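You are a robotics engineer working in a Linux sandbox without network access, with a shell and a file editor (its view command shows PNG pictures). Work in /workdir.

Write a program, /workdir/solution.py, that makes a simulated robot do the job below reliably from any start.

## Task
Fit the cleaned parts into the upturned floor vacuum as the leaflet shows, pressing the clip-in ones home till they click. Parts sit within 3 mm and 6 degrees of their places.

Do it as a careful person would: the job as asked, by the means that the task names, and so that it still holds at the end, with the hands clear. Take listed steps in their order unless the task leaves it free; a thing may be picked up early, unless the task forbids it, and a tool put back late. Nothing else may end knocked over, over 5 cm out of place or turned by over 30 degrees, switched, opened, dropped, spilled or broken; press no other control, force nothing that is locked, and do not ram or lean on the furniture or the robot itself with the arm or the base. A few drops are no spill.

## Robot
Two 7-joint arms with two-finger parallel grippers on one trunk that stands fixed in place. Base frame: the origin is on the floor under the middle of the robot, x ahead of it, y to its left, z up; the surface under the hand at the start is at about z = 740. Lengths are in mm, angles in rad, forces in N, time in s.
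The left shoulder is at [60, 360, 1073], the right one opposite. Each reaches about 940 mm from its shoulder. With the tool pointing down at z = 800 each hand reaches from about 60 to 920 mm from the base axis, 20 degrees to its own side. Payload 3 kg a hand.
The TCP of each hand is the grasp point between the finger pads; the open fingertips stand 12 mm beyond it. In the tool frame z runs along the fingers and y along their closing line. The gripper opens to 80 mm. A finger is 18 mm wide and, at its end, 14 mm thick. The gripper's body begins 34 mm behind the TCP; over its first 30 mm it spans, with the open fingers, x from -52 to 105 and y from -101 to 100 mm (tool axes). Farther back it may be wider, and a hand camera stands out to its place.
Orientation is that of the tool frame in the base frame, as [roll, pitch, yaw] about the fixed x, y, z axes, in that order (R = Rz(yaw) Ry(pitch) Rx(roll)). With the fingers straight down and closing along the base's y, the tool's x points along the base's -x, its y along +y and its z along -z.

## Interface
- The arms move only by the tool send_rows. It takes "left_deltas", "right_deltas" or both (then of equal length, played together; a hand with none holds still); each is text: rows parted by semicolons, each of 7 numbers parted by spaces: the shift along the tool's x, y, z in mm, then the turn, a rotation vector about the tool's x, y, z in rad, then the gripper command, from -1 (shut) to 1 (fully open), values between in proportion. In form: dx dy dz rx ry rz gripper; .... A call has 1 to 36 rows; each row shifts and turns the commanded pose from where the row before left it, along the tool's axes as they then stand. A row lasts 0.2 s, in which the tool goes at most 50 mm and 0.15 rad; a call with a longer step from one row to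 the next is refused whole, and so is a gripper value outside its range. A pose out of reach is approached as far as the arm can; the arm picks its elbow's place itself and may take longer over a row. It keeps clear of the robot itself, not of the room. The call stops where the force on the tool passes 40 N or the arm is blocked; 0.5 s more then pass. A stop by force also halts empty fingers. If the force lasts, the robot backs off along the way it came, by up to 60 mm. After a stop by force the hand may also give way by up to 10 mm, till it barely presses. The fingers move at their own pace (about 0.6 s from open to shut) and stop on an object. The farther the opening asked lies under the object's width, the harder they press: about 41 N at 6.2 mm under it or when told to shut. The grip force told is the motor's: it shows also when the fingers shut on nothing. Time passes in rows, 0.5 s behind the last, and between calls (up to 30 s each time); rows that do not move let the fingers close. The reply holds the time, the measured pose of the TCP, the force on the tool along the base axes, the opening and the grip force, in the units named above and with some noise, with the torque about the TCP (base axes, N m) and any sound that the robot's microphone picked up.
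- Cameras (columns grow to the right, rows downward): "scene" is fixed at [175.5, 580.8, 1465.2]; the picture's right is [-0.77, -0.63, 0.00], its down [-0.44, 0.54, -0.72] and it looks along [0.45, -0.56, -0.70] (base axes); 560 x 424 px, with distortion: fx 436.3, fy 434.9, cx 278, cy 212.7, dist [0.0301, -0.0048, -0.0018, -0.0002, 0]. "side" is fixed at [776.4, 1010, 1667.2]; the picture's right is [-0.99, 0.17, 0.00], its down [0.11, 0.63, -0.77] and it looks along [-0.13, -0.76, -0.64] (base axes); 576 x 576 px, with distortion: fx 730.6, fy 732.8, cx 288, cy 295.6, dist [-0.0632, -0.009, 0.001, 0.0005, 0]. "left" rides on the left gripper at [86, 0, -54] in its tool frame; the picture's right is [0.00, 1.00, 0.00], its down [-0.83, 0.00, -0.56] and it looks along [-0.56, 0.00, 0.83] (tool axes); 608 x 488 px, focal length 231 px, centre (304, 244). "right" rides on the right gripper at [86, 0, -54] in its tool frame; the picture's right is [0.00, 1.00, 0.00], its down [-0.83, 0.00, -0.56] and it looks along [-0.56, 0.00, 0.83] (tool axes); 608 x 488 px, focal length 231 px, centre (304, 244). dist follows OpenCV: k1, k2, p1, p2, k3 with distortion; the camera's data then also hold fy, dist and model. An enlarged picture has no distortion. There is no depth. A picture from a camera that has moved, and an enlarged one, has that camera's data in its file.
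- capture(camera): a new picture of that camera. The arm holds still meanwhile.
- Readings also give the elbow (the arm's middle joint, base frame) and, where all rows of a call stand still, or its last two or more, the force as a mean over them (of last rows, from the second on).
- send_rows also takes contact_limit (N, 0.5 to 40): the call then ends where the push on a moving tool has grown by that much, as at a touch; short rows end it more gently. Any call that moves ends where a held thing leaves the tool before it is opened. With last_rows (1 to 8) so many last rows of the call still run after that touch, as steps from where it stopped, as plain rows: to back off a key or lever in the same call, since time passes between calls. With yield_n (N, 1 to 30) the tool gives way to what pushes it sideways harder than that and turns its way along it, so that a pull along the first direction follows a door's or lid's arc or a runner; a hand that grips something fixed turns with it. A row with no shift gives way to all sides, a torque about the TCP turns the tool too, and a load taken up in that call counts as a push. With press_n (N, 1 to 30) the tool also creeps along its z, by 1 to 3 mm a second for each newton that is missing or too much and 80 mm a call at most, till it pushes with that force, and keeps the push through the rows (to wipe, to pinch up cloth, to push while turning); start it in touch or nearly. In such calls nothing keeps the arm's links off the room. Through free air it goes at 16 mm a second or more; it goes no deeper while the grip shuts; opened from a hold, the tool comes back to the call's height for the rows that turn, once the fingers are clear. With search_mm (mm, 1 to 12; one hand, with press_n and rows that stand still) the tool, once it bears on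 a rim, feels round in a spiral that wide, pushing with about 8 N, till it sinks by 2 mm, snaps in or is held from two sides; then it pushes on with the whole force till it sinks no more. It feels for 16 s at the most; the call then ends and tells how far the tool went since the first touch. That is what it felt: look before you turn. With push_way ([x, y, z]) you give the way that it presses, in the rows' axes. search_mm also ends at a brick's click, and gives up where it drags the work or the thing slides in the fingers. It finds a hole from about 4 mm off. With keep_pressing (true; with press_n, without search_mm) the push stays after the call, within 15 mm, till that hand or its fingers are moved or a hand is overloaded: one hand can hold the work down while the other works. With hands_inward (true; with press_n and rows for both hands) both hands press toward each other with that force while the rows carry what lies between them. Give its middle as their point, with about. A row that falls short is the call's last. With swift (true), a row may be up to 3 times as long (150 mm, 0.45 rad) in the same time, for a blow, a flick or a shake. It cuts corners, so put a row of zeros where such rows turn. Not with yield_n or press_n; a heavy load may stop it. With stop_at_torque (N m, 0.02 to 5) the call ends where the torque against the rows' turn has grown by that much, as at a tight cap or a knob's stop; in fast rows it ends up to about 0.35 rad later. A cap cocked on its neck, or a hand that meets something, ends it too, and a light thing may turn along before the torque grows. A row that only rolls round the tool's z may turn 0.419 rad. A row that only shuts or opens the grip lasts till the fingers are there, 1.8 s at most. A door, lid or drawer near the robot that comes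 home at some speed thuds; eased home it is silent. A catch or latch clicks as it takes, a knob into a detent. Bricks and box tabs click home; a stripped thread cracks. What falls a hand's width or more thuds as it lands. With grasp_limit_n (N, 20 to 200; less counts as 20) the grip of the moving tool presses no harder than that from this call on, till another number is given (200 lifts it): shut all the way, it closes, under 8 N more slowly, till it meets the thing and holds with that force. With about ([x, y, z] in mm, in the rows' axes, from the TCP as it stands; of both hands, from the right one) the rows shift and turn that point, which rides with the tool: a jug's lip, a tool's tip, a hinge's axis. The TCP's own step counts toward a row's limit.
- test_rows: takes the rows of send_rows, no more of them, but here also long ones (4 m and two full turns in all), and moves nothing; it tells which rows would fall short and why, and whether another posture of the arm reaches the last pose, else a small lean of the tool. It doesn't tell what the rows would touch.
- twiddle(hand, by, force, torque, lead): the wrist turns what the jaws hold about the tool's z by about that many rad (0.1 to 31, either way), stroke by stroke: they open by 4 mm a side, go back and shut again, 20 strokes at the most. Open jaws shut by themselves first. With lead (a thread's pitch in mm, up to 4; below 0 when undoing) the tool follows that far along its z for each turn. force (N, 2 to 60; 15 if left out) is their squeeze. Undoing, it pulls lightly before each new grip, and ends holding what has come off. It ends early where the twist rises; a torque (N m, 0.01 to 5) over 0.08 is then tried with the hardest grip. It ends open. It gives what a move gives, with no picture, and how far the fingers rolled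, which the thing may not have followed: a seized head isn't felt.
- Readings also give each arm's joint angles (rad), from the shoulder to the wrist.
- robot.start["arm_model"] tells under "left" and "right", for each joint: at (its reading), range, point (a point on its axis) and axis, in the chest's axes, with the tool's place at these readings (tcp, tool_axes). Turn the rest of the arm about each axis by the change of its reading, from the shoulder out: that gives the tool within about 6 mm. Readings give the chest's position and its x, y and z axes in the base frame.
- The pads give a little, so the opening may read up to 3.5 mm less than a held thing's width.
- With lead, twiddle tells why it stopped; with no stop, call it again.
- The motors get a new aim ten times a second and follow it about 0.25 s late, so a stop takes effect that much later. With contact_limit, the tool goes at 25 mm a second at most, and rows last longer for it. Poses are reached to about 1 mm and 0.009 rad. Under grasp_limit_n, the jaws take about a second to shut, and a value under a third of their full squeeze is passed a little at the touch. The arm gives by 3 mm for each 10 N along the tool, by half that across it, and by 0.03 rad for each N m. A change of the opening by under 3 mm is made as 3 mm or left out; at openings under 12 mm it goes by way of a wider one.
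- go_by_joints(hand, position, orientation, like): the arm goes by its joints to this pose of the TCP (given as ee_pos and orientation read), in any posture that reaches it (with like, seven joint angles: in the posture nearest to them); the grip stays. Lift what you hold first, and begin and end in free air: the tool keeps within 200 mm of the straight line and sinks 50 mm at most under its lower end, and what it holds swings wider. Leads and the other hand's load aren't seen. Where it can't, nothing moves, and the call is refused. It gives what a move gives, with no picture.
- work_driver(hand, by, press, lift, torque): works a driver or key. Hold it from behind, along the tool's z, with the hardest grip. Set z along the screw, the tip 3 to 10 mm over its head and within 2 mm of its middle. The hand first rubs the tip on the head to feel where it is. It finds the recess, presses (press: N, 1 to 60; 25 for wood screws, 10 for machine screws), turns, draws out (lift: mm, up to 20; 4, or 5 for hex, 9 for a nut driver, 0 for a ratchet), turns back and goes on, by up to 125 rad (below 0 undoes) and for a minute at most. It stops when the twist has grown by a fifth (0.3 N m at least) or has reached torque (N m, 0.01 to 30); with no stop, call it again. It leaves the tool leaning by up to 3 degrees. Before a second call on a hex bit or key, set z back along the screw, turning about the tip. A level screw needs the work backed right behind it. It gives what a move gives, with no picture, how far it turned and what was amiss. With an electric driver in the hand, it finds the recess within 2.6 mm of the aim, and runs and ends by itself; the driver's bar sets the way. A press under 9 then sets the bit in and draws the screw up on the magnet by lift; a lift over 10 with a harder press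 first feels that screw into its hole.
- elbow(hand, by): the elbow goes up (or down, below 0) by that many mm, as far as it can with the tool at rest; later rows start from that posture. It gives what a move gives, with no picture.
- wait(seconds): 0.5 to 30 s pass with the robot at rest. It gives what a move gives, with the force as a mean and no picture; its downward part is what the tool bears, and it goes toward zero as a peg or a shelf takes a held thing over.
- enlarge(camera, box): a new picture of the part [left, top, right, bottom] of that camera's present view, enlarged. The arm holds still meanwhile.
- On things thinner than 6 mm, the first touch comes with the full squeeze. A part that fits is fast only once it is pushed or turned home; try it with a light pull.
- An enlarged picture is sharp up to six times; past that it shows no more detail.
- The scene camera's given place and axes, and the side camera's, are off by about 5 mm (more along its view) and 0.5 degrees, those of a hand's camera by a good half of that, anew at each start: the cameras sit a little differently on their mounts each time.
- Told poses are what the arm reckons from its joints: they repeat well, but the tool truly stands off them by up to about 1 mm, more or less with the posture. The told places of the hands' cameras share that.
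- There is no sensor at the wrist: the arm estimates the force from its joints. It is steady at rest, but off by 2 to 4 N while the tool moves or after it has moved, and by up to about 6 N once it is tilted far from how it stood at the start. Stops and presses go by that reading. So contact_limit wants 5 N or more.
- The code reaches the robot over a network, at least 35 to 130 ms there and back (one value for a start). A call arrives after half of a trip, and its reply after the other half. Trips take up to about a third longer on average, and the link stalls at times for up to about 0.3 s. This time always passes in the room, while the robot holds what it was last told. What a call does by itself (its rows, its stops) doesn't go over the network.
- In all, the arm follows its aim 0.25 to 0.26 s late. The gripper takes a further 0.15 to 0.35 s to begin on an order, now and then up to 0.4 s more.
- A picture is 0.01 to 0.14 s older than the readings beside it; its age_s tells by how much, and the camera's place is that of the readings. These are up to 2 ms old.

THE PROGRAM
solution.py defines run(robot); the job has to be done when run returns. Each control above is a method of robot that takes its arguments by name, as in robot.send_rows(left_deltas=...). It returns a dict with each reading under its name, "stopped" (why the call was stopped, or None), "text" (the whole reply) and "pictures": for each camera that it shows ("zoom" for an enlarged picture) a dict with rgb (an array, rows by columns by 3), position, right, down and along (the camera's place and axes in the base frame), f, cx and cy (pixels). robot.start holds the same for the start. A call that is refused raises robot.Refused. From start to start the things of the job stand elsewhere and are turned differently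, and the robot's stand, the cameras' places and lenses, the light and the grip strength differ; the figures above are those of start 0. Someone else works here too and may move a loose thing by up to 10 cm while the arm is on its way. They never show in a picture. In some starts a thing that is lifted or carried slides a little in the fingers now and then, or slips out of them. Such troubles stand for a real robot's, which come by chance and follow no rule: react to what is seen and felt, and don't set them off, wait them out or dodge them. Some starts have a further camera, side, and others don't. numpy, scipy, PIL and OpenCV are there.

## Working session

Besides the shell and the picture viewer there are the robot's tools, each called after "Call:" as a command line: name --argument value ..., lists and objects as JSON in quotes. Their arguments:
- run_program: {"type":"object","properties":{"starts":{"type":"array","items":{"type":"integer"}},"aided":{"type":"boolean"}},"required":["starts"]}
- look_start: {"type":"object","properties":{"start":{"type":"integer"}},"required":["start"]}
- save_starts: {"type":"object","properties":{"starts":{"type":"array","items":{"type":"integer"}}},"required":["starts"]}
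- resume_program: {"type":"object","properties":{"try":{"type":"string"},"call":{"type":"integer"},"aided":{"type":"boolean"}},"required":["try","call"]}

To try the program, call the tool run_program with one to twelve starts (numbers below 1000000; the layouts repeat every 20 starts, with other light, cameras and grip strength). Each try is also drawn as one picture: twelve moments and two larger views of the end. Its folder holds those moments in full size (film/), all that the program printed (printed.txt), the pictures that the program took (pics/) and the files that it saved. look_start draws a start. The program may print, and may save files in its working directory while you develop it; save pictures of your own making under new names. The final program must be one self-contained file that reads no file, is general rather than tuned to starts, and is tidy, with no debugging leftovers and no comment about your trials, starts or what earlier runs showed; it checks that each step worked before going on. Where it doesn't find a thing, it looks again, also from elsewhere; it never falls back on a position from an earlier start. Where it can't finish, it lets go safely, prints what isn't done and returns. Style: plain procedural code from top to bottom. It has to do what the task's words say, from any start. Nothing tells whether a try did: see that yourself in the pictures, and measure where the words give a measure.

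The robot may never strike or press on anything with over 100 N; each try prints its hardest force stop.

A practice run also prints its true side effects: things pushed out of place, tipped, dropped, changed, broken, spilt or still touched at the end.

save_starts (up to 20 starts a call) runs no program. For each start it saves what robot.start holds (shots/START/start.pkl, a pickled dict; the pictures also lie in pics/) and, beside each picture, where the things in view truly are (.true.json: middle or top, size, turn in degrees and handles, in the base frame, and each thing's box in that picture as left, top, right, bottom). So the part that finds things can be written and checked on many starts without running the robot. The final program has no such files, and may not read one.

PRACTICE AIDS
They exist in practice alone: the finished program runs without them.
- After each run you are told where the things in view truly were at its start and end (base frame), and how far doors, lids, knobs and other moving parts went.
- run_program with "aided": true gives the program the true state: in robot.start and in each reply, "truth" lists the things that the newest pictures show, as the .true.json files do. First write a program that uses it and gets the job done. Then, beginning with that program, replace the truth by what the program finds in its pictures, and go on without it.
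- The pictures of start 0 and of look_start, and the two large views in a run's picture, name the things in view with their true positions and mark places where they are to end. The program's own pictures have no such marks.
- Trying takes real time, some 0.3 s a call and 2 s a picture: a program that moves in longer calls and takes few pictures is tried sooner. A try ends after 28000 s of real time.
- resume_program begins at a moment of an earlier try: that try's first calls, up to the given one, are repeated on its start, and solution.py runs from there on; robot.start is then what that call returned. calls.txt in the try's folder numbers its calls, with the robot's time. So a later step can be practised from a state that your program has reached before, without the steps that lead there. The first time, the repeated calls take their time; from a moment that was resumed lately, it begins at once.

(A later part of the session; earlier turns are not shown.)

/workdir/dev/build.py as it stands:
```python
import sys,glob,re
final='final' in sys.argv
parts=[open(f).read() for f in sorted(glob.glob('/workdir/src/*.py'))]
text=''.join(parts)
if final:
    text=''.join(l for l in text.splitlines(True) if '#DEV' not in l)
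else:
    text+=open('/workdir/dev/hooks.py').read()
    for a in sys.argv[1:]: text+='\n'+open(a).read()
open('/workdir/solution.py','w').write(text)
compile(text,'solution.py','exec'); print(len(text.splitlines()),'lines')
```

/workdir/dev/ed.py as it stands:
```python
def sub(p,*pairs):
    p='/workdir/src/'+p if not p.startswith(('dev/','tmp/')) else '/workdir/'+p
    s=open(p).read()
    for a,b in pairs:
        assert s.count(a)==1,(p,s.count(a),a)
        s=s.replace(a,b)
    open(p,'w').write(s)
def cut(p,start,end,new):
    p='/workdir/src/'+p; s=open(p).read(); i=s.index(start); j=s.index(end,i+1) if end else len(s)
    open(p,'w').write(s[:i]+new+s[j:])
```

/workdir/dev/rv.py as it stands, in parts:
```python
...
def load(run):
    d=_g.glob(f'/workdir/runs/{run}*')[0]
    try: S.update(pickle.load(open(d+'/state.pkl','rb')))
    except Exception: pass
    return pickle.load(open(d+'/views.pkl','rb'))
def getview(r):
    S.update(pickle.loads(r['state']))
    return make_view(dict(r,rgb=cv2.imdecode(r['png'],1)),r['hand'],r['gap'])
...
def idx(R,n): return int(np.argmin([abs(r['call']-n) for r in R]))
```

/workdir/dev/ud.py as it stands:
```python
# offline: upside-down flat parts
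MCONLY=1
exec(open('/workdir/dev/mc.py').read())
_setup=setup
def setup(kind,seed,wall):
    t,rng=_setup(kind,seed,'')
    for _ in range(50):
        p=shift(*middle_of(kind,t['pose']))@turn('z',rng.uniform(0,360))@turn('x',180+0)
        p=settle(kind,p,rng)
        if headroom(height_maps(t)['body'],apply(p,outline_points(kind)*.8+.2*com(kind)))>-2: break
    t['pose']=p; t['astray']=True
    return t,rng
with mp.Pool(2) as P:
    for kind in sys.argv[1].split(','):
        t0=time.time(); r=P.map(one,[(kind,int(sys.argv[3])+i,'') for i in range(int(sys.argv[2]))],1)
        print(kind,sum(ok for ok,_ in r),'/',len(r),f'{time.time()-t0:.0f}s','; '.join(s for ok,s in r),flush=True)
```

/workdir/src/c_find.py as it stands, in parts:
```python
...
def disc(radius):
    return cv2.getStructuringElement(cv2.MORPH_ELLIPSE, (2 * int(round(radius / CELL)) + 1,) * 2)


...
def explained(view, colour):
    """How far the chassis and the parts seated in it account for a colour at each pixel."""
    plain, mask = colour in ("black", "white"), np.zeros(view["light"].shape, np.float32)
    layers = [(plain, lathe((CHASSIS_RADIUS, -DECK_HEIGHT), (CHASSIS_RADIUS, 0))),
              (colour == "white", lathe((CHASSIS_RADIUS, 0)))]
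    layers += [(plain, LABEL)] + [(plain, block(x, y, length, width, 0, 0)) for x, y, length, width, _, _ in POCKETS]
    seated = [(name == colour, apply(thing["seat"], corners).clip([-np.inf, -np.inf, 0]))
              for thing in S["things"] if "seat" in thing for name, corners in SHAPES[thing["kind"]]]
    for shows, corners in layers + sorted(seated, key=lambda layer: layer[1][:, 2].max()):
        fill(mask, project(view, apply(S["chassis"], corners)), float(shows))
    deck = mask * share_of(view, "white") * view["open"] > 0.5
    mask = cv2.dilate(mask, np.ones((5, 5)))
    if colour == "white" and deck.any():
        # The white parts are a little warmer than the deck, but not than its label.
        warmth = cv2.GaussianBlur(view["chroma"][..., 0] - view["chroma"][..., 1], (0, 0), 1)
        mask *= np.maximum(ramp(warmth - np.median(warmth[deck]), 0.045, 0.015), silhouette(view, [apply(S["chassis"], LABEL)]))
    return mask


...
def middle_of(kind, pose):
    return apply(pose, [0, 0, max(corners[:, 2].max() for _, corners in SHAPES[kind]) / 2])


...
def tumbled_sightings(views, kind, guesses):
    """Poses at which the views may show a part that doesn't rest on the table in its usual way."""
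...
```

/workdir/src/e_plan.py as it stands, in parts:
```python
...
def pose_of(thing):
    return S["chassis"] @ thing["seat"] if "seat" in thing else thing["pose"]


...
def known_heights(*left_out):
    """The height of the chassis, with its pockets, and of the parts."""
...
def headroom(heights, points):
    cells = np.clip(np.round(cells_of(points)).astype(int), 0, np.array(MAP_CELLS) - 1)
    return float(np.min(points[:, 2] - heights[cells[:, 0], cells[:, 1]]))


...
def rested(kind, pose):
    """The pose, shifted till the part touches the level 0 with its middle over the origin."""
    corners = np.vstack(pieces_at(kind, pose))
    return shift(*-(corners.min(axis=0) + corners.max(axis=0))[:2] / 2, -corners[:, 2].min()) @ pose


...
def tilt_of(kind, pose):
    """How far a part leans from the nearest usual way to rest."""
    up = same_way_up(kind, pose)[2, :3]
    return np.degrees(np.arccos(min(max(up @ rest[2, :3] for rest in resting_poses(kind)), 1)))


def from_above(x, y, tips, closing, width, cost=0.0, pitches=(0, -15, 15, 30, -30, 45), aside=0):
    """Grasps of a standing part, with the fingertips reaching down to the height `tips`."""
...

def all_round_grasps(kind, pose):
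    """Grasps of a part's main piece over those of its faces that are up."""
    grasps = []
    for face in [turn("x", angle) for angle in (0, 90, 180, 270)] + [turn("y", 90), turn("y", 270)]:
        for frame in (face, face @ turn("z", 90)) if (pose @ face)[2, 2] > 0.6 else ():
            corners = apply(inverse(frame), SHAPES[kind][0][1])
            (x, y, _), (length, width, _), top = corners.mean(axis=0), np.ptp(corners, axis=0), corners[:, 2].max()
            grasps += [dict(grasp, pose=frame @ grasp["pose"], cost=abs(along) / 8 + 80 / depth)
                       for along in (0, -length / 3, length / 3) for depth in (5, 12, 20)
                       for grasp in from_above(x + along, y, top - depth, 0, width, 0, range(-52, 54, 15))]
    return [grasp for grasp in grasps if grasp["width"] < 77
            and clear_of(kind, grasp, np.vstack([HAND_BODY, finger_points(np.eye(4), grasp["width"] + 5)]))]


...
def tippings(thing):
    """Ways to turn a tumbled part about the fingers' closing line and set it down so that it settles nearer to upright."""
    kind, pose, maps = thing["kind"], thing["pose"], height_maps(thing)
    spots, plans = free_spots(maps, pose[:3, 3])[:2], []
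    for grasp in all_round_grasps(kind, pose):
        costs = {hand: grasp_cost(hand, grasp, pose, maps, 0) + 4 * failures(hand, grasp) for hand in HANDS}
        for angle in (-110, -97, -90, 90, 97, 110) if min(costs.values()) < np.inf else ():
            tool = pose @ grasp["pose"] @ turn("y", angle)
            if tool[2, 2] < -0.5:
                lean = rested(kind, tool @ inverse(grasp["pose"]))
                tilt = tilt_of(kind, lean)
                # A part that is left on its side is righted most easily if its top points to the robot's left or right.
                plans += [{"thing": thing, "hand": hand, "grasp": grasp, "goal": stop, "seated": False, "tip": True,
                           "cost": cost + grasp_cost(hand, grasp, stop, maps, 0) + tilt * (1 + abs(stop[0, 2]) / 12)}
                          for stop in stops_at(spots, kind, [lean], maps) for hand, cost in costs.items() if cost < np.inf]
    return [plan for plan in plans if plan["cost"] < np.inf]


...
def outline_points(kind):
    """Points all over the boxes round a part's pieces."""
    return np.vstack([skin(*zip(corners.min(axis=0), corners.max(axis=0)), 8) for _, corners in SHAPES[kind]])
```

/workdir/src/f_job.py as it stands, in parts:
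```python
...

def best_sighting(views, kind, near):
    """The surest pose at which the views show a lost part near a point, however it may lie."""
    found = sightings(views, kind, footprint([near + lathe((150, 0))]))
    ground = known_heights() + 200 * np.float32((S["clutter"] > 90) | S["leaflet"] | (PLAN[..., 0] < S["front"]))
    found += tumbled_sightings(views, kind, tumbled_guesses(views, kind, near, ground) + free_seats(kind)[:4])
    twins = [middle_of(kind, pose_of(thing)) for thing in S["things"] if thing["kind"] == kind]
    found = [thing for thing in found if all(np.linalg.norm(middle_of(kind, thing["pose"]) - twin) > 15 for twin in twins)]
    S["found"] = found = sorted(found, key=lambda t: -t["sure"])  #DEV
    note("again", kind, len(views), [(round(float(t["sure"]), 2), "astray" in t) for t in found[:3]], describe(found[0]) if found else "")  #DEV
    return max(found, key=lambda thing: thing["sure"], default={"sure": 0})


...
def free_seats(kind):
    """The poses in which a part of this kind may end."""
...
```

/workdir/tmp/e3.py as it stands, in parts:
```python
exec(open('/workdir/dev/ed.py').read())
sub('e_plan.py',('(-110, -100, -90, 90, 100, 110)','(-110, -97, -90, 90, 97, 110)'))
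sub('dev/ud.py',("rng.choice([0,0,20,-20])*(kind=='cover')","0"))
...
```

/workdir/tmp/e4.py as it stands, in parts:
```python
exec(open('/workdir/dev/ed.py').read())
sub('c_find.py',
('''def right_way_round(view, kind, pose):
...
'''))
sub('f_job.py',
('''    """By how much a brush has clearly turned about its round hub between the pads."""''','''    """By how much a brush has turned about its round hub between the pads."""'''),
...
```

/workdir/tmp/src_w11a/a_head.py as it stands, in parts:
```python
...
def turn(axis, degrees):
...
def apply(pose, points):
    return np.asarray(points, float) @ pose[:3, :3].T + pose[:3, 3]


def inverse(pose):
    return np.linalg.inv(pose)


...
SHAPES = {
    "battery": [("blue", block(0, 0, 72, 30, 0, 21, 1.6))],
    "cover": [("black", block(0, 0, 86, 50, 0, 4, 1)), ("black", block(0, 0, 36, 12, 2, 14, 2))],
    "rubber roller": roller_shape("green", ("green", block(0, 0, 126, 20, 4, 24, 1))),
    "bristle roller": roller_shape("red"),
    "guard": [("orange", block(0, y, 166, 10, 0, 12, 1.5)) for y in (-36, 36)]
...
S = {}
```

```bash
cd /workdir; python3 - <<'E'
exec(open('dev/ed.py').read())
cut('e_plan.py','def all_round_grasps(kind, pose):','    return [grasp for grasp in grasps if grasp["width"] < 77','''def all_round_grasps(kind, pose):
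    """Grasps of a part's main piece, or of the guard's end bars, over those faces that are up."""
    grasps = []
    faces = [turn("x", angle) for angle in (0, 90, 180, 270)] + [turn("y", 90), turn("y", 270)]
    for _, piece in SHAPES[kind][2:4] if kind == "guard" else SHAPES[kind][:1]:
        for frame in (face @ turn("z", yaw) for face in faces if (pose @ face)[2, 2] > 0.6 for yaw in (0, 90)):
            corners = apply(inverse(frame), piece)
            (x, y, _), (length, width, _), top = corners.mean(axis=0), np.ptp(corners, axis=0), corners[:, 2].max()
            grasps += [dict(grasp, pose=frame @ grasp["pose"], cost=abs(along) / 8 + 80 / depth)
                       for along in (0, -length / 3, length / 3) for depth in (5, 12, 20)
                       for grasp in from_above(x + along, y, top - depth, 0, width, 0, range(-52, 54, 15))]
''')
sub('e_plan.py',('''            if tool[2, 2] < -0.5:
                lean = rested(kind, tool @ inverse(grasp["pose"]))
                tilt = tilt_of(kind, lean)
''','''            lean = rested(kind, tool @ inverse(grasp["pose"]))
            # A part that stands tall would topple too far.
            if tool[2, 2] < -0.5 and middle_of(kind, lean)[2] < 65:
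                tilt = tilt_of(kind, lean)
'''))
E
export OMP_NUM_THREADS=1; python3 dev/ud.py guard,lid 12 100; python3 dev/mc.py wheel,caster,brush 12 300
```

```text
guard 0 / 12 314s 100:t180r348@564,286 T83 ~ ~ ~ ~ ~ ~ ~ ~ LOOP; 101:t180r349@496,429 T83 ~ ~ ~ ~ ~ ~ ~ ~ LOOP; 102:t180r311@549,259 ~ ~ ~ ~ ~ ~ ~ ~ ~ LOOP; 103:t180r234@512,290 ~ T90 ~ ~ ~ ~ ~ ~ ~ LOOP; 104:t180r220@506,239 ! NO; 105:t180r324@618,367 T90 ~ ~ ~ ~ ~ ~ ~ ~ LOOP; 106:t180r297@551,280 ~ ~ ~ ~ ~ ~ ~ ~ ~ LOOP; 107:t180r267@451,362 T83 ~ ~ ~ ~ ~ ~ ~ ~ LOOP; 108:t180r261@684,242 ~ T83 ~ ~ ~ ~ ~ ~ ~ LOOP; 109:t180r310@537,363 ~ ~ ~ T90 ~ ~ ~ ~ ~ LOOP; 110:t180r279@505,337 T83 ~ ~ ~ ~ ~ ~ ~ ~ LOOP; 111:t180r268@464,351 T83 ~ ~ ~ ~ ~ ~ ~ ~ LOOP
lid 12 / 12 17s 100:t180r268@545,-310 T83; 101:t180r278@394,-102 T70; 102:t180r313@611,-362 T83; 103:t180r283@421,-218 T70; 104:t180r251@479,-230 T83; 105:t180r210@590,-25 T70; 106:t180r206@468,-215 T83; 107:t180r407@366,-243 T70; 108:t180r203@458,-83 T70; 109:t180r204@569,-122 T70; 110:t180r219@485,-159 T70; 111:t180r237@412,-134 T83
wheel 12 / 12 40s 
caster 12 / 12 54s 
brush 11 / 12 20s 300:t86r383@831,-356 ! NO
```

```bash
cd /workdir; python3 - <<'E'
exec(open('dev/ed.py').read())
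old=open('tmp/src_w11a/e_plan.py').read()
i=old.index('def all_round_grasps(kind, pose):'); j=old.index('    return [grasp for grasp in grasps if grasp["width"] < 77')
cut('e_plan.py','def all_round_grasps(kind, pose):','    return [grasp for grasp in grasps if grasp["width"] < 77',old[i:j])
E
diff tmp/src_w11a/e_plan.py src/e_plan.py; export OMP_NUM_THREADS=1; python3 dev/ud.py cover,lid 8 100;  python3 dev/mc.py guard,cup,battery,filter 12 300 | cut -c1-600
```

```text
214c214
<     return min(grasp["width"] + 2 * spare, 80)
---
>     return min(grasp["width"] + 2 * spare, 80) if grasp["width"] else 0
309,310c309,311
<             if tool[2, 2] < -0.5:
<                 lean = rested(kind, tool @ inverse(grasp["pose"]))
---
>             lean = rested(kind, tool @ inverse(grasp["pose"]))
>             # A part that stands tall would topple too far.
>             if tool[2, 2] < -0.5 and middle_of(kind, lean)[2] < 65:
cover 8 / 8 12s 100:t180r318@532,-364 T70; 101:t180r368@708,-257 T83; 102:t180r332@708,-352 T83; 103:t180r352@542,-287 T70; 104:t180r385@555,-363 ~ T70; 105:t180r371@681,-163 T83; 106:t180r287@580,-283 T83; 107:t180r380@697,-236 T70
lid 8 / 8 14s 100:t180r268@545,-310 T83; 101:t180r278@394,-102 T70; 102:t180r313@611,-362 T83; 103:t180r283@421,-218 T70; 104:t180r251@479,-230 T83; 105:t180r210@590,-25 T70; 106:t180r206@468,-215 T83; 107:t180r407@366,-243 T70
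guard 8 / 12 102s 302:t180r304@581,363 ~ ~ ~ ~ ~ ~ ~ ~ ~ LOOP; 304:t180r301@528,245 ~ ~ ~ ~ ~ ~ ~ ~ ~ LOOP; 305:t180r369@559,460 ~ ~ ~ ~ ~ ~ ~ ~ ~ LOOP; 308:t180r313@502,353 ~ ~ ~ ~ ~ ~ ~ ~ ~ LOOP
cup 12 / 12 12s 
battery 12 / 12 14s 
filter 12 / 12 16s 
```

```bash
cd /workdir; python3 dev/build.py final; python3 tmp/lint.py; cp solution.py tmp/final_046.py; python3 dev/build.py; cat tmp/chk.py
```

```text
1918 lines
unused []
dups {'GRASPS'}
undefined {'sides'}
S keys once []
2030 lines
# usage: lines "start: C x y yaw; kind x y z yaw; ..." -> worst offset and turn from the seats
import sys,numpy as np
SEAT={'bat':([(0,-64)],784,180),'cov':([(0,-64)],802,180),'rub':([(0,24.25)],785,180),'bri':([(0,-8.25)],785,180),'gua':([(0,8)],801,180),
'cup':([(0,85)],784,360),'fil':([(35.8,85)],783,180),'lid':([(0,85)],809,360),'whe':([(-104,8),(104,8)],794,180),'cas':([(0,-113)],803,1e-9),'bru':([(-82,-78),(82,-78)],806,120)}
for l in sys.stdin:
    if not l.strip(): continue
    n,r=l.split(':'); P=[p.split() for p in r.split(';')]; cx,cy,ca=map(float,P[0][1:]); out=[]
    c,s=np.cos(np.radians(ca)),np.sin(np.radians(ca))
    for k,x,y,z,a in P[1:]:
        x,y,z,a=map(float,(x,y,z,a))
        if k=='bru': x-=8.5*np.cos(np.radians(a)); y-=8.5*np.sin(np.radians(a))
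        u,v=c*(x-cx)+s*(y-cy),-s*(x-cx)+c*(y-cy); pl,z0,m=SEAT[k]
        out.append((min(np.hypot(u-p,v-q) for p,q in pl),abs(z-z0),abs((a-ca+m/2)%m-m/2),k))
    print(n,len(out),'parts; worst xy %.1f (%s), z %.0f, turn %.0f'%(max(out)[0],max(out)[3],max(o[1] for o in out),max(o[2] for o in out)))
```

Call:
run_program --starts '[217,219,220,221,222,223,224]'

```text
start 217: the program ran to its end; ended at 1031 s after 682 calls; force stops 0; side effects: none; picture: runs/046_start217/film.png
truly, at the start (base frame, mm): floor vacuum chassis middle [687.0, 24.0, 773.0], turned -88.0 degrees; bristle roller middle [499.0, 265.0, 754.0], turned 81.0 degrees; rubber roller middle [568.0, 272.0, 754.0], turned 95.0 degrees; battery pack middle [674.0, -374.0, 751.0], turned 0.0 degrees; dust cup middle [476.0, -172.0, 762.0], turned -125.0 degrees; pleated filter middle [480.0, -362.0, 757.0], turned -138.0 degrees; brush guard middle [695.0, 291.0, 746.0], turned -78.0 degrees; wheel unit middle [820.0, 343.0, 755.0], turned 57.0 degrees; wheel unit middle [705.0, 446.0, 755.0], turned -71.0 degrees; battery cover middle [722.0, -306.0, 747.0], turned -1.0 degrees; ball caster middle [486.0, -40.0, 752.0], turned 144.0 degrees; corner brush middle [678.0, -187.0, 748.0], turned 103.0 degrees; corner brush middle [893.0, -268.0, 748.0], turned -26.0 degrees; dust cup lid middle [585.0, -194.0, 746.0], turned -87.0 degrees; caster stand middle [599.0, -305.0, 749.0], turned -90.0 degrees; trigger head middle [577.0, -445.0, 772.0], turned 0.0 degrees
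truly, at the end (base frame, mm): floor vacuum chassis middle [687.0, 24.0, 773.0], turned -88.0 degrees; bristle roller middle [679.0, 24.0, 785.0], turned 92.0 degrees; rubber roller middle [711.0, 25.0, 785.0], turned 92.0 degrees; battery pack middle [622.0, 22.0, 784.0], turned 92.0 degrees; dust cup middle [772.0, 26.0, 784.0], turned -88.0 degrees; pleated filter middle [774.0, -10.0, 783.0], turned 92.0 degrees; brush guard middle [695.0, 24.0, 801.0], turned -88.0 degrees; wheel unit middle [698.0, -80.0, 794.0], turned 92.0 degrees; wheel unit middle [692.0, 128.0, 794.0], turned -88.0 degrees; battery cover middle [623.0, 22.0, 802.0], turned 92.0 degrees; ball caster middle [574.0, 20.0, 803.0], turned -103.0 degrees; corner brush middle [618.0, -56.0, 806.0], turned 32.0 degrees; corner brush middle [613.0, 108.0, 806.0], turned 32.0 degrees; dust cup lid middle [772.0, 26.0, 809.0], turned -88.0 degrees
All parts are fitted.
calls 682 t 1031 real 948 MB 316 surveys 1 {'=====': 17, 'felt': 2, 'again': 1}

start 219: the program ran to its end; ended at 1326 s after 861 calls; force stops 1, the hardest at 40 N; side effects: none; picture: runs/046_start219/film.png
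truly, at the start (base frame, mm): floor vacuum chassis middle [585.0, 142.0, 773.0], turned -86.0 degrees; bristle roller middle [422.0, 395.0, 754.0], turned -90.0 degrees; rubber roller middle [487.0, 433.0, 754.0], turned -75.0 degrees; battery pack middle [373.0, 46.0, 750.0], turned 19.0 degrees; dust cup middle [425.0, -96.0, 762.0], turned -81.0 degrees; pleated filter middle [379.0, -228.0, 757.0], turned 2.0 degrees; brush guard middle [658.0, 475.0, 746.0], turned -6.0 degrees; wheel unit middle [608.0, 361.0, 755.0], turned -65.0 degrees; wheel unit middle [350.0, 335.0, 755.0], turned -86.0 degrees; battery cover middle [578.0, -228.0, 747.0], turned -73.0 degrees; ball caster middle [336.0, -149.0, 752.0], turned -101.0 degrees; corner brush middle [796.0, -138.0, 748.0], turned -119.0 degrees; corner brush middle [772.0, -259.0, 748.0], turned 117.0 degrees; dust cup lid middle [574.0, -95.0, 746.0], turned -80.0 degrees; red label bottle middle [579.0, -350.0, 800.0], turned -90.0 degrees; caster stand middle [499.0, -205.0, 749.0], turned -90.0 degrees
truly, at the end (base frame, mm): floor vacuum chassis middle [585.0, 142.0, 773.0], turned -86.0 degrees; bristle roller middle [577.0, 142.0, 785.0], turned 94.0 degrees; rubber roller middle [610.0, 144.0, 785.0], turned -86.0 degrees; battery pack middle [522.0, 138.0, 784.0], turned 94.0 degrees; dust cup middle [671.0, 148.0, 784.0], turned -86.0 degrees; pleated filter middle [673.0, 113.0, 783.0], turned 94.0 degrees; brush guard middle [593.0, 143.0, 801.0], turned -86.0 degrees; wheel unit middle [587.0, 247.0, 794.0], turned -86.0 degrees; wheel unit middle [600.0, 39.0, 794.0], turned -86.0 degrees; battery cover middle [522.0, 138.0, 802.0], turned 94.0 degrees; ball caster middle [473.0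, 135.0, 803.0], turned -134.0 degrees; corner brush middle [503.0, 211.0, 806.0], turned -85.0 degrees; corner brush middle [506.0, 59.0, 806.0], turned 154.0 degrees; dust cup lid middle [671.0, 148.0, 809.0], turned -86.0 degrees
All parts are fitted.
calls 861 t 1326 real 1178 MB 544 surveys 1 {'=====': 20, 'LOST': 1, 'felt': 4, 'SLID': 3, 'NOT HOME': 2, 'again': 7, 'passed its limit': 1}

start 220: the program ran to its end; ended at 979 s after 664 calls; force stops 0; side effects: none; picture: runs/046_start220/film.png
truly, at the start (base frame, mm): floor vacuum chassis middle [650.0, -17.0, 773.0], turned -88.0 degrees; bristle roller middle [520.0, 329.0, 754.0], turned -116.0 degrees; rubber roller middle [448.0, -6.0, 754.0], turned -97.0 degrees; battery pack middle [667.0, -227.0, 750.0], turned -119.0 degrees; dust cup middle [553.0, -234.0, 762.0], turned 68.0 degrees; pleated filter middle [499.0, -426.0, 757.0], turned 80.0 degrees; brush guard middle [680.0, 235.0, 746.0], turned -80.0 degrees; wheel unit middle [511.0, 195.0, 755.0], turned -24.0 degrees; wheel unit middle [795.0, 328.0, 755.0], turned -30.0 degrees; battery cover middle [687.0, -348.0, 747.0], turned -75.0 degrees; ball caster middle [462.0, -351.0, 752.0], turned -58.0 degrees; corner brush middle [770.0, -225.0, 748.0], turned -66.0 degrees; corner brush middle [834.0, -359.0, 748.0], turned -94.0 degrees; dust cup lid middle [459.0, -182.0, 746.0], turned -94.0 degrees; trigger head middle [577.0, -495.0, 772.0], turned 0.0 degrees; caster stand middle [599.0, -355.0, 749.0], turned -90.0 degrees
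truly, at the end (base frame, mm): floor vacuum chassis middle [647.0, -18.0, 773.0], turned -89.0 degrees; bristle roller middle [640.0, -18.0, 785.0], turned 91.0 degrees; rubber roller middle [672.0, -17.0, 785.0], turned -90.0 degrees; battery pack middle [584.0, -18.0, 784.0], turned -90.0 degrees; dust cup middle [732.0, -16.0, 784.0], turned -89.0 degrees; pleated filter middle [734.0, -52.0, 783.0], turned -90.0 degrees; brush guard middle [655.0, -18.0, 801.0], turned -89.0 degrees; wheel unit middle [654.0, 86.0, 794.0], turned -89.0 degrees; wheel unit middle [656.0, -122.0, 794.0], turned -89.0 degrees; battery cover middle [583.0, -18.0, 802.0], turned -89.0 degrees; ball caster middle [534.0, -19.0, 803.0], turned 148.0 degrees; corner brush middle [561.0, 68.0, 806.0], turned 151.0 degrees; corner brush middle [563.0, -96.0, 806.0], turned 151.0 degrees; dust cup lid middle [732.0, -16.0, 809.0], turned -89.0 degrees
All parts are fitted.
calls 664 t 979 real 898 MB 440 surveys 1 {'=====': 17, 'pick failed': 1, 'felt': 2, 'again': 1}

start 221: the program ran to its end; ended at 926 s after 640 calls; force stops 0; side effects: none; picture: runs/046_start221/film.png
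truly, at the start (base frame, mm): floor vacuum chassis middle [522.0, 166.0, 773.0], turned -91.0 degrees; bristle roller middle [315.0, 171.0, 754.0], turned -97.0 degrees; rubber roller middle [362.0, 347.0, 754.0], turned -169.0 degrees; battery pack middle [539.0, -31.0, 750.0], turned -87.0 degrees; dust cup middle [371.0, -77.0, 762.0], turned -91.0 degrees; pleated filter middle [305.0, -166.0, 757.0], turned 174.0 degrees; brush guard middle [478.0, 440.0, 746.0], turned 178.0 degrees; wheel unit middle [632.0, 422.0, 755.0], turned -67.0 degrees; wheel unit middle [337.0, 438.0, 755.0], turned -30.0 degrees; battery cover middle [543.0, -215.0, 747.0], turned -95.0 degrees; ball caster middle [292.0, -81.0, 752.0], turned 113.0 degrees; corner brush middle [632.0, -33.0, 748.0], turned -62.0 degrees; corner brush middle [719.0, -188.0, 748.0], turned 123.0 degrees; dust cup lid middle [463.0, -62.0, 746.0], turned -96.0 degrees; leaflet middle [793.0, 140.0, 873.0], turned -90.0 degrees; red label bottle middle [529.0, -350.0, 800.0], turned -90.0 degrees
truly, at the end (base frame, mm): floor vacuum chassis middle [522.0, 166.0, 773.0], turned -91.0 degrees; bristle roller middle [515.0, 167.0, 785.0], turned -91.0 degrees; rubber roller middle [547.0, 166.0, 785.0], turned 89.0 degrees; battery pack middle [458.0, 168.0, 784.0], turned -91.0 degrees; dust cup middle [608.0, 164.0, 784.0], turned -91.0 degrees; pleated filter middle [608.0, 128.0, 783.0], turned -91.0 degrees; brush guard middle [530.0, 166.0, 801.0], turned 89.0 degrees; wheel unit middle [533.0, 270.0, 794.0], turned -91.0 degrees; wheel unit middle [528.0, 62.0, 794.0], turned -91.0 degrees; battery cover middle [458.0, 168.0, 802.0], turned -91.0 degrees; ball caster middle [409.0, 169.0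, 803.0], turned 151.0 degrees; corner brush middle [443.0, 78.0, 806.0], turned -91.0 degrees; corner brush middle [439.0, 254.0, 806.0], turned 149.0 degrees; dust cup lid middle [608.0, 164.0, 809.0], turned -91.0 degrees
All parts are fitted.
calls 640 t 926 real 868 MB 324 surveys 1 {'=====': 16, 'felt': 1}

start 222: the program ran to its end; ended at 1035 s after 683 calls; force stops 0; side effects: none; picture: runs/046_start222/film.png
truly, at the start (base frame, mm): floor vacuum chassis middle [555.0, 117.0, 773.0], turned -89.0 degrees; bristle roller middle [337.0, 111.0, 754.0], turned -101.0 degrees; rubber roller middle [407.0, 364.0, 754.0], turned -97.0 degrees; battery pack middle [459.0, -319.0, 751.0], turned -173.0 degrees; dust cup middle [424.0, -135.0, 762.0], turned -90.0 degrees; pleated filter middle [520.0, -193.0, 757.0], turned 104.0 degrees; brush guard middle [550.0, 362.0, 746.0], turned -108.0 degrees; wheel unit middle [655.0, 387.0, 770.0], turned -10.0 degrees; wheel unit middle [711.0, 476.0, 755.0], turned -122.0 degrees; battery cover middle [608.0, -242.0, 747.0], turned -43.0 degrees; ball caster middle [515.0, -117.0, 752.0], turned 88.0 degrees; corner brush middle [356.0, -27.0, 748.0], turned 96.0 degrees; corner brush middle [792.0, -187.0, 748.0], turned -119.0 degrees; dust cup lid middle [345.0, -186.0, 746.0], turned 95.0 degrees; red label bottle middle [579.0, -400.0, 800.0], turned -90.0 degrees; trigger head middle [477.0, -395.0, 772.0], turned 0.0 degrees
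truly, at the end (base frame, mm): floor vacuum chassis middle [556.0, 117.0, 773.0], turned -89.0 degrees; bristle roller middle [548.0, 117.0, 785.0], turned -89.0 degrees; rubber roller middle [580.0, 118.0, 785.0], turned -89.0 degrees; battery pack middle [492.0, 116.0, 784.0], turned 91.0 degrees; dust cup middle [641.0, 118.0, 784.0], turned -89.0 degrees; pleated filter middle [641.0, 82.0, 783.0], turned -88.0 degrees; brush guard middle [564.0, 117.0, 801.0], turned 91.0 degrees; wheel unit middle [566.0, 13.0, 794.0], turned -89.0 degrees; wheel unit middle [562.0, 221.0, 794.0], turned 91.0 degrees; battery cover middle [492.0, 116.0, 802.0], turned -89.0 degrees; ball caster middle [443.0, 115.0, 803.0], turned -120.0 degrees; corner brush middle [486.0, 38.0, 806.0], turned 31.0 degrees; corner brush middle [469.0, 201.0, 806.0], turned 151.0 degrees; dust cup lid middle [641.0, 118.0, 809.0], turned -89.0 degrees
All parts are fitted.
calls 683 t 1035 real 904 MB 390 surveys 1 {'=====': 18, 'pick failed': 1, 'SLID': 1, 'DRAG': 1, 'again': 1}

start 223: the program ran to its end; ended at 1197 s after 760 calls; force stops 0; side effects: none; picture: runs/046_start223/film.png
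truly, at the start (base frame, mm): floor vacuum chassis middle [416.0, 87.0, 773.0], turned 0.0 degrees; bristle roller middle [339.0, 393.0, 754.0], turned 130.0 degrees; rubber roller middle [444.0, 379.0, 754.0], turned -87.0 degrees; battery pack middle [607.0, 8.0, 750.0], turned -1.0 degrees; dust cup middle [380.0, -169.0, 762.0], turned -90.0 degrees; pleated filter middle [318.0, -117.0, 757.0], turned 6.0 degrees; brush guard middle [524.0, 365.0, 746.0], turned -90.0 degrees; wheel unit middle [611.0, 161.0, 755.0], turned -78.0 degrees; wheel unit middle [625.0, 294.0, 755.0], turned -25.0 degrees; battery cover middle [548.0, -236.0, 747.0], turned -81.0 degrees; ball caster middle [460.0, -311.0, 752.0], turned 145.0 degrees; corner brush middle [619.0, -104.0, 748.0], turned -70.0 degrees; corner brush middle [740.0, -239.0, 748.0], turned -150.0 degrees; dust cup lid middle [452.0, -131.0, 746.0], turned -92.0 degrees; red label bottle middle [529.0, -400.0, 800.0], turned -90.0 degrees; leaflet middle [793.0, 90.0, 873.0], turned -90.0 degrees
truly, at the end (base frame, mm): floor vacuum chassis middle [416.0, 87.0, 773.0], turned 0.0 degrees; bristle roller middle [416.0, 79.0, 785.0], turned 179.0 degrees; rubber roller middle [416.0, 111.0, 785.0], turned 0.0 degrees; battery pack middle [415.0, 23.0, 784.0], turned -1.0 degrees; dust cup middle [416.0, 172.0, 784.0], turned 0.0 degrees; pleated filter middle [451.0, 172.0, 783.0], turned -2.0 degrees; brush guard middle [416.0, 95.0, 801.0], turned 0.0 degrees; wheel unit middle [312.0, 96.0, 794.0], turned 0.0 degrees; wheel unit middle [520.0, 94.0, 794.0], turned 0.0 degrees; battery cover middle [415.0, 23.0, 802.0], turned 180.0 degrees; ball caster middle [415.0, -26.0, 803.0], turned -92.0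 degrees; corner brush middle [329.0, 2.0, 806.0], turned -120.0 degrees; corner brush middle [505.0, 9.0, 806.0], turned 0.0 degrees; dust cup lid middle [416.0, 172.0, 809.0], turned 0.0 degrees
All parts are fitted.
calls 760 t 1197 real 1142 MB 570 surveys 1 {'=====': 20, 'pick failed': 2, 'felt': 2, 'SLID': 2, 'again': 3}

start 224: the program ran to its end; ended at 1128 s after 745 calls; force stops 0; side effects: none; picture: runs/046_start224/film.png
truly, at the start (base frame, mm): floor vacuum chassis middle [489.0, -60.0, 773.0], turned -90.0 degrees; bristle roller middle [359.0, 236.0, 754.0], turned 105.0 degrees; rubber roller middle [432.0, 207.0, 754.0], turned -87.0 degrees; battery pack middle [564.0, -265.0, 750.0], turned -93.0 degrees; dust cup middle [339.0, -408.0, 762.0], turned 20.0 degrees; pleated filter middle [360.0, -289.0, 757.0], turned -157.0 degrees; brush guard middle [518.0, 245.0, 746.0], turned -84.0 degrees; wheel unit middle [671.0, 221.0, 755.0], turned -148.0 degrees; wheel unit middle [709.0, 342.0, 755.0], turned -20.0 degrees; battery cover middle [543.0, -404.0, 747.0], turned -85.0 degrees; ball caster middle [622.0, -248.0, 752.0], turned -5.0 degrees; corner brush middle [643.0, -334.0, 748.0], turned 103.0 degrees; corner brush middle [779.0, -366.0, 748.0], turned -68.0 degrees; dust cup lid middle [459.0, -279.0, 746.0], turned -88.0 degrees; caster stand middle [449.0, -405.0, 749.0], turned -90.0 degrees; red label bottle middle [529.0, -550.0, 800.0], turned -90.0 degrees
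truly, at the end (base frame, mm): floor vacuum chassis middle [489.0, -61.0, 773.0], turned -89.0 degrees; bristle roller middle [481.0, -61.0, 785.0], turned 91.0 degrees; rubber roller middle [513.0, -60.0, 785.0], turned -89.0 degrees; battery pack middle [425.0, -61.0, 784.0], turned 91.0 degrees; dust cup middle [575.0, -60.0, 784.0], turned -90.0 degrees; pleated filter middle [574.0, -96.0, 783.0], turned -90.0 degrees; brush guard middle [497.0, -61.0, 801.0], turned -89.0 degrees; wheel unit middle [496.0, 43.0, 794.0], turned -89.0 degrees; wheel unit middle [498.0, -165.0, 794.0], turned -89.0 degrees; battery cover middle [425.0, -61.0, 802.0], turned -89.0 degrees; ball caster middle [376.0, -62.0, 803.0], turned 149.0 degrees; corner brush middle [403.0, 25.0, 806.0], turned 150.0 degrees; corner brush middle [419.0, -139.0, 806.0], turned 30.0 degrees; dust cup lid middle [575.0, -60.0, 809.0], turned -90.0 degrees; green label bottle middle [444.0, -630.0, 800.0], turned -90.0 degrees; trigger head middle [427.0, -545.0, 772.0], turned 0.0 degrees
All parts are fitted.
calls 745 t 1128 real 1031 MB 458 surveys 1 {'=====': 18, 'felt': 4, 'again': 4}
```

```bash
cd /workdir; python3 tmp/chk.py <<'E'
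217: C 687 24 -88; bri 679 24 785 92; rub 711 25 785 92; bat 622 22 784 92; cup 772 26 784 -88; fil 774 -10 783 92; gua 695 24 801 -88; whe 698 -80 794 92; whe 692 128 794 -88; cov 623 22 802 92; cas 574 20 803 -103; bru 618 -56 806 32; bru 613 108 806 32; lid 772 26 809 -88
219: C 585 142 -86; bri 577 142 785 94; rub 610 144 785 -86; bat 522 138 784 94; cup 671 148 784 -86; fil 673 113 783 94; gua 593 143 801 -86; whe 587 247 794 -86; whe 600 39 794 -86; cov 522 138 802 94; cas 473 135 803 0; bru 503 211 806 -85; bru 506 59 806 154; lid 671 148 809 -86
220: C 647 -18 -89; bri 640 -18 785 91; rub 672 -17 785 -90; bat 584 -18 784 -90; cup 732 -16 784 -89; fil 734 -52 783 -90; gua 655 -18 801 -89; whe 654 86 794 -89; whe 656 -122 794 -89; cov 583 -18 802 -89; cas 534 -19 803 0; bru 561 68 806 151; bru 563 -96 806 151; lid 732 -16 809 -89
221: C 522 166 -91; bri 515 167 785 -91; rub 547 166 785 89; bat 458 168 784 -91; cup 608 164 784 -91; fil 608 128 783 -91; gua 530 166 801 89; whe 533 270 794 -91; whe 528 62 794 -91; cov 458 168 802 -91; cas 409 169 803 0; bru 443 78 806 -91; bru 439 254 806 149; lid 608 164 809 -91
222: C 556 117 -89; bri 548 117 785 -89; rub 580 118 785 -89; bat 492 116 784 91; cup 641 118 784 -89; fil 641 82 783 -88; gua 564 117 801 91; whe 566 13 794 -89; whe 562 221 794 91; cov 492 116 802 -89; cas 443 115 803 0; bru 486 38 806 31; bru 469 201 806 151; lid 641 118 809 -89
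223: C 416 87 0; bri 416 79 785 179; rub 416 111 785 0; bat 415 23 784 -1; cup 416 172 784 0; fil 451 172 783 -2; gua 416 95 801 0; whe 312 96 794 0; whe 520 94 794 0; cov 415 23 802 180; cas 415 -26 803 0; bru 329 2 806 -120; bru 505 9 806 0; lid 416 172 809 0
224: C 489 -61 -89; bri 481 -61 785 91; rub 513 -60 785 -89; bat 425 -61 784 91; cup 575 -60 784 -90; fil 574 -96 783 -90; gua 497 -61 801 -89; whe 496 43 794 -89; whe 498 -165 794 -89; cov 425 -61 802 -89; cas 376 -62 803 0; bru 403 25 806 150; bru 419 -139 806 30; lid 575 -60 809 -90
E
grep -E "LOST|NOT HOME|passed its|again|=====" runs/046_start219/log.txt | sed 's/\[(.*)\] at/at/' | tail -22 | cut -c1-130
```

```text
217 13 parts; worst xy 1.4 (fil), z 0, turn 0
219 13 parts; worst xy 1.5 (whe), z 0, turn 1
220 13 parts; worst xy 1.5 (bru), z 0, turn 1
221 13 parts; worst xy 1.8 (fil), z 0, turn 0
222 13 parts; worst xy 0.9 (fil), z 0, turn 1
223 13 parts; worst xy 1.5 (bru), z 0, turn 2
224 13 parts; worst xy 1.4 (bru), z 0, turn 1
[338 t499] ===== guard left [0,36,16,0,0,180.0] [593.8,143.2,796.0] True 1.1  
[374 t542] ===== cup left [13.6,0,42,0,0,-90.0] [671.1,148,764.0] True 4.06  
[405 t584] ===== filter left [0,0,37,0,0,-90.0] [673,112.3,765.9] True 3.54  
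[438 t627] ===== lid left [-1.8,0,19.7,-23.5,0,178.5] [670.5,148.1,803.0] True 1.28  
[474 t730] NOT HOME lid
[489 t753] again lid 4 at [671, 148, 812] tilt 3
[504 t778] again lid 4 at [671, 148, 813] tilt 3
[506 t778] ===== lid left [0,0,17.8,0,0,0.0] [670.8,148.1,802.9] True 0.35  
[553 t859] ===== wheel left [-8,0,24,0,-37,0.0] [464,350,741.1] False 14.5  
[572 t896] LOST wheel [354,334.3,851.2]
[592 t920] again wheel 4 at [346, 333, 756] tilt 90
[594 t920] ===== wheel left [-8,0,24,-80.3,0,161.1] [500,476,741.1] False 15.46  
[621 t988] ===== wheel left [0,0,50,0,0,90.0] [601,39.4,765.1] True 3.12  
[657 t1036] ===== wheel left [-10.9,0,22.1,0,-75,0.0] [682,504.3,756.1] False 23.9  
[677 t1069] ===== wheel left [-8,0,24,0,-37,0.0] [656,360,741.1] False 12.91  
[704 t1108] ===== wheel left [0,0,50,0,0,90.0] [588.1,247,764.9] True 1.41  
[740 t1152] ===== caster left [-5.5,0,26,0,-57,0.0] [473.8,134.7,785.8] True 3.56  
[786 t1218]     {'press_n': 30, 'push_way': [0.0033036188456150063, -0.0002808473081440103, 0.9999945035985508]} stopped in row 3 
[791 t1225] ===== brush right [6.5,0,15.5,0,0,0.0] [513.6,55.6,799.2] True 0.52  
[814 t1258]     {'press_n': 9, 'push_way': [0.004999979166692708, 0.007592485732235988, 0.9999586763305462], 'search_mm': 4} stopp
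[827 t1273] ===== brush right [-4.2,-7.2,17.4,7.9,-13.6,59.6] [503.6,219,799.0] True 1.04  
[847 t1302]     {'press_n': 9, 'push_way': [0.2657675325873865, -0.0015353765719758328, 0.9640359232109531], 'search_mm': 4} stopp
```

```bash
cd /workdir; sed -n '/\[438 /,/\[553 /p' runs/046_start219/log.txt | grep -v -E "test_rows|ELBOW|'by': 200" | sed -E "s/, 'push_way': \[[^]]*\]//; s/stopped in row [0-9]+ \(left hand\)://" | cut -c1-210 | head -40; grep "passed its" runs/046_start219/log.txt | cut -c1-50
```

```text
[438 t627] ===== lid left [-1.8,0,19.7,-23.5,0,178.5] [670.5,148.1,803.0] True 1.28  
[442 t634] last look lid [-0.1,-0.3,0.0] 0.28 0.98
[449 t642] gripped lid 48.9 [0.6,-0.4,-0.1,-0.1,0.4,-0.1] pushed [0.3,0] 0.99
[453 t651] held lid still [0.1,-0.2,0.1,-0.1] 0.44 slid [-0.9,0.1,4.2,-0.3] 0.95 SLID gap 48.5
[454 t651] chassis [0.3,0.3,-0.1,0,0,0.2] 0.99
[457 t655]     {'contact_limit': 8}  TOUCH {} p [670.1,149.5,829.4] F [0.1,0.2,2.1] gap 48.5
[457 t655] down lid short 0.0 [0.3,0,3.4] enough 3.0
[458 t672]     {'press_n': 9, 'search_mm': 4}  {'the left tool went since the first touch': [0.9, 0.4, -0.7]} p [671.3,149.8,828.6] F [-0.6,0.4,8.9] gap 48.7
[458 t672] felt lid [1.5,0.3,2.6]
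[466 t689]     {'contact_limit': 8}  TOUCH {} p [670.2,147.5,831.6] F [-1.8,-0.5,0.3] gap 0.0
[467 t691] pressed lid [1.1,-1.4,4.7] [-3.4, -0.3, 9.2] 0
[467 t691] pressed lid [1.1,-1.4,4.7] [-3.4, -0.3, 9.2] 0
[469 t693]     {'contact_limit': 8}  TOUCH {} p [670.3,147.9,831.9] F [-0.2,0,0.7] gap 0.0
[470 t710]     {'press_n': 15, 'search_mm': 3}  {'the left tool went since the first touch': [0.0, -3.2, -0.1]} p [670.8,143.9,831.4] F [1.9,0.2,9.4] gap 0.0
[470 t710] pressed lid [0.9,-4.2,4.8] [1.9, 0.2, 9.4] 0
[473 t729]     {'press_n': 15, 'search_mm': 3}  {'the left tool went since the first touch': [2.6, 0.8, -0.1]} p [671.9,148.7,831.5] F [-0.6,2.1,8.9] gap 0.0
[473 t729] pressed lid [2,0.6,4.9] [-0.6, 2.1, 8.9] 0
[474 t730] NOT HOME lid
[489 t753] near lid [670.7,148.1,781.1]
[489 t753] again lid 4 [(0.21, True), (0.21, True), (0.21, True)] at [671, 148, 812] tilt 3
[504 t778] near lid [671.2,148.1,781.1]
[504 t778] again lid 4 [(0.22, True), (0.22, True), (0.22, True)] at [671, 148, 813] tilt 3
[506 t778] ===== lid left [0,0,17.8,0,0,0.0] [670.8,148.1,802.9] True 0.35  
[510 t791] last look lid [0.1,0.2,0.0] 0.01 0.29
[517 t800] gripped lid 49.1 [0,-0.1,0.4,-0.4,0.4,-0.1] pushed [0.7,-0.1] 0.72
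[521 t803] held lid still [0,0,0,0.0] 0.98 slid [0.1,0.1,0.1,-0.1] 0.97  gap 49.1
[522 t803] chassis [-0.3,0,-0.1,0,0,-0.1] 1.0
[526 t808] down lid short 0.85 [0.8,-0.4,4.3] enough 3
[527 t825]     {'press_n': 9, 'search_mm': 4}  {'the left tool went since the first touch': [1.3, 0.4, -0.2]} p [672.2,147.6,823.5] F [-3.1,-0.5,10.2] gap 49.1
[527 t825] felt lid [2.1,-0.2,4.4]
[532 t834] held lid still [0,0.1,0,0] 0.99 slid [0,0.1,0.1,-0.3] 0.99  gap 49.1
[533 t834] chassis [0.1,0,0.1,0,0,0.1] 1.0
[539 t841] down lid short 0.9 [0.5,0.4,1.3] enough 3
[547 t854] pressed lid [0.5,-0.3,2.1] [-0.7, 0.2, 10.3] 0
[547 t854] pressed lid [0.5,-0.3,2.1] [-0.7, 0.2, 10.3] 0
[550 t858]     {'press_n': 30}  {'heard': 'snap'} p [671,147.3,827.4] F [-7.2,3.5,29.4] gap 0.0
[550 t858] pressed lid [0.9,-0.8,0.8] [-7.2, 3.5, 29.4] 1
[553 t859] ===== wheel left [-8,0,24,0,-37,0.0] [464,350,741.1] False 14.5  
[786 t1218]     {'press_n': 30, 'push_way': [0.003
```

```bash
cd /workdir; cat > tmp/b7.py <<'E'
exec(open('/workdir/dev/rv.py').read())
note=lambda *a:None
for run,n,near in (('046_start219',489,(671,148)),('046_start219',504,(671,148)),('044_start204',562,(504,204)),('045_start205',1187,(522,-124))):
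    R=load(run); i=idx(R,n); views=[getview(r) for r in R[i-3:i+1]]
    best_sighting(views,'lid',np.r_[near,780.]); seat=free_seats('lid')[0]
    print(run,n,[(round(float(t['sure']),2),int(np.linalg.norm((t['pose']-seat)[:3,3]))) for t in S['found'][:2]],'on cup',max([round(float(t['sure']),2) for t in S['found'] if np.linalg.norm((t['pose']-seat)[:2,3])<25],default=None))
# the cup without a lid, seen when the lid is carried in
for run in ('046_start217','046_start220','046_start221'):
    R=load(run); import re
    n=int(re.findall(r'\[(\d+) t\d+\] chassis',open(f'/workdir/runs/{run}/log.txt').read().split('===== lid')[1])[0]); v=getview(R[idx(R,n)])
    print(run,[round(float(t['sure']),2) for t in tumbled_sightings([v],'lid',free_seats('lid'))],end=' ')
E
export OMP_NUM_THREADS=1; python3 tmp/b7.py; python3 - <<'E'
exec(open('dev/ed.py').read())
sub('c_find.py',('''    seated = [(name == colour, apply(thing["seat"], corners).clip([-np.inf, -np.inf, 0]))
              for thing in S["things"] if "seat" in thing for name, corners in SHAPES[thing["kind"]]]
    for shows, corners in layers + sorted(seated, key=lambda layer: layer[1][:, 2].max()):
''','''    seated = [(name == colour, apply(thing["seat"], corners).clip([-np.inf, -np.inf, 0]), thing["kind"] == "cup")
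              for thing in S["things"] if "seat" in thing for name, corners in SHAPES[thing["kind"]]]
    # Higher pieces hide lower ones, but the cup is open and shows the filter.
    for shows, corners, *_ in layers + sorted(seated, key=lambda layer: 0 if layer[2] else layer[1][:, 2].max()):
'''))
E
echo; python3 tmp/b7.py
```

```text
046_start219 489 [(0.22, 2), (0.22, 2)] on cup 0.22
046_start219 504 [(0.22, 3), (0.22, 3)] on cup 0.22
044_start204 562 [(0.73, 278), (0.59, 278)] on cup 0.24
045_start205 1187 [(0.75, 204), (0.63, 203)] on cup 0.17
046_start217 [-0.05] 046_start220 [-0.05] 046_start221 [-0.05] 
046_start219 489 [(0.28, 2), (0.28, 2)] on cup 0.28
046_start219 504 [(0.29, 3), (0.29, 3)] on cup 0.29
044_start204 562 [(0.73, 278), (0.59, 278)] on cup 0.24
045_start205 1187 [(0.75, 204), (0.62, 203)] on cup 0.18
046_start217 [-0.04] 046_start220 [-0.04] 046_start221 [-0.03] 
```

```bash
cd /workdir; cat > tmp/b8.py <<'E'
exec(open('/workdir/dev/rv.py').read())
note=lambda *a:None
for run,n,near in (('046_start219',489,(671,148)),('044_start204',562,(504,204)),('045_start205',1187,(522,-124))):
    R=load(run); i=idx(R,n); views=[getview(r) for r in R[i-3:i+1]]
    best_sighting(views,'lid',np.r_[near,780.]); seat=free_seats('lid')[0]; H=cv2.erode(known_heights(),disc(4))
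    for t in [t for t in S['found'] if np.linalg.norm((middle_of('lid',t['pose'])-S['chassis'][:3,3])[:2])<200][:3]:
        print(run,round(float(t['sure']),2),(middle_of('lid',t['pose'])-middle_of('lid',seat)).round(),round(tilt_of('lid',t['pose'])),round(headroom(H,apply(t['pose'],outline_points('lid')))))
E
OMP_NUM_THREADS=1 python3 tmp/b8.py; grep -n '"lid":' src/a_head.py
```

```text
046_start219 0.28 [ 0. -0.  3.] 3 -6
046_start219 0.28 [ 0. -0.  3.] 3 -6
046_start219 0.28 [0. 0. 3.] 3 -5
044_start204 0.24 [-3.  4. -4.] 1 -10
045_start205 0.18 [ 1. -1. -6.] 4 -13
94:    "lid": [("teal", block(0, 0, 118, 50, 4.6, 12.8, 1.6)), ("teal", block(0, 0, 111, 43, 0, 5))],
```

```bash
cd /workdir; python3 - <<'E'
exec(open('dev/ed.py').read())
sub('f_job.py',('''def best_sighting(views, kind, near):''','''def possible(kind, pose):
    """Whether a sighting is neither the part's known twin nor deeper than a seat allows."""
    middle = middle_of(kind, pose)
    twins = [middle - middle_of(kind, pose_of(thing)) for thing in S["things"] if thing["kind"] == kind]
    seats = [middle - middle_of(kind, seat) for seat in free_seats(kind)]
    return all(np.linalg.norm(off) > 15 for off in twins) and all(np.hypot(*off[:2]) > 15 or off[2] > -2.5 for off in seats)


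def best_sighting(views, kind, near):'''),
('''    twins = [middle_of(kind, pose_of(thing)) for thing in S["things"] if thing["kind"] == kind]
    found = [thing for thing in found if all(np.linalg.norm(middle_of(kind, thing["pose"]) - twin) > 15 for twin in twins)]
''','''    found = [thing for thing in found if possible(kind, thing["pose"])]
'''))
E
export OMP_NUM_THREADS=1; python3 tmp/b8.py; python3 dev/bench.py deck none | tail -9 | cut -c1-330
```

```text
046_start219 0.28 [ 0. -0.  3.] 3 -6
046_start219 0.28 [ 0. -0.  3.] 3 -6
046_start219 0.28 [0. 0. 3.] 3 -5

deck_brush: 180_1407(0) .41/.01; 180_1477(0) .46/.00; 181_1186(142) .48/.19; 181_1523(142) -/.30 X; 184_1192(0) .44/.00; 185_1507(0) .41/.31; 185_1587(3) .25/.18; 187_1191(171) .47/.24; 187_1227(180) .41/.23; 189_1312(0) .45/.01; 
deck_caster: 180_1322(126) -/.09 X; 181_1024(61) .45/.32; 184_1025(90) .36/.22; 185_1383(73) .31/.20; 187_972(90) .35/.31; 189_1187(61) .37/.22; 
deck_guard: 205_781(180) .48/.46; 205_873(180) .48/.46; 
deck_wheel: 180_530(36) .30/.09; 181_526(88) .39/.13; 181_560(90) .38/.12; 183_477(21) .27/.25; 184_531(0) .24/.07; 184_912(61) .22/.10; 185_937(44) .20/.07; 187_537(0) .33/.12; 187_574(54) .37/.12; 187_864(64) .27/.10; 
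none_caster: 183_1075(None) -/.04; 185_1301(None) -/.09; 189_941(None) -/.18; 
none_guard: 204_124(None) -/.06; 205_263(None) -/.02; 
none_wheel: 185_656(None) -/.43 X; 189_465(None) -/.39 X; 
ok 31 of 35 last t 5
```

```bash
cd /workdir; python3 dev/build.py
```

```text
2038 lines
```

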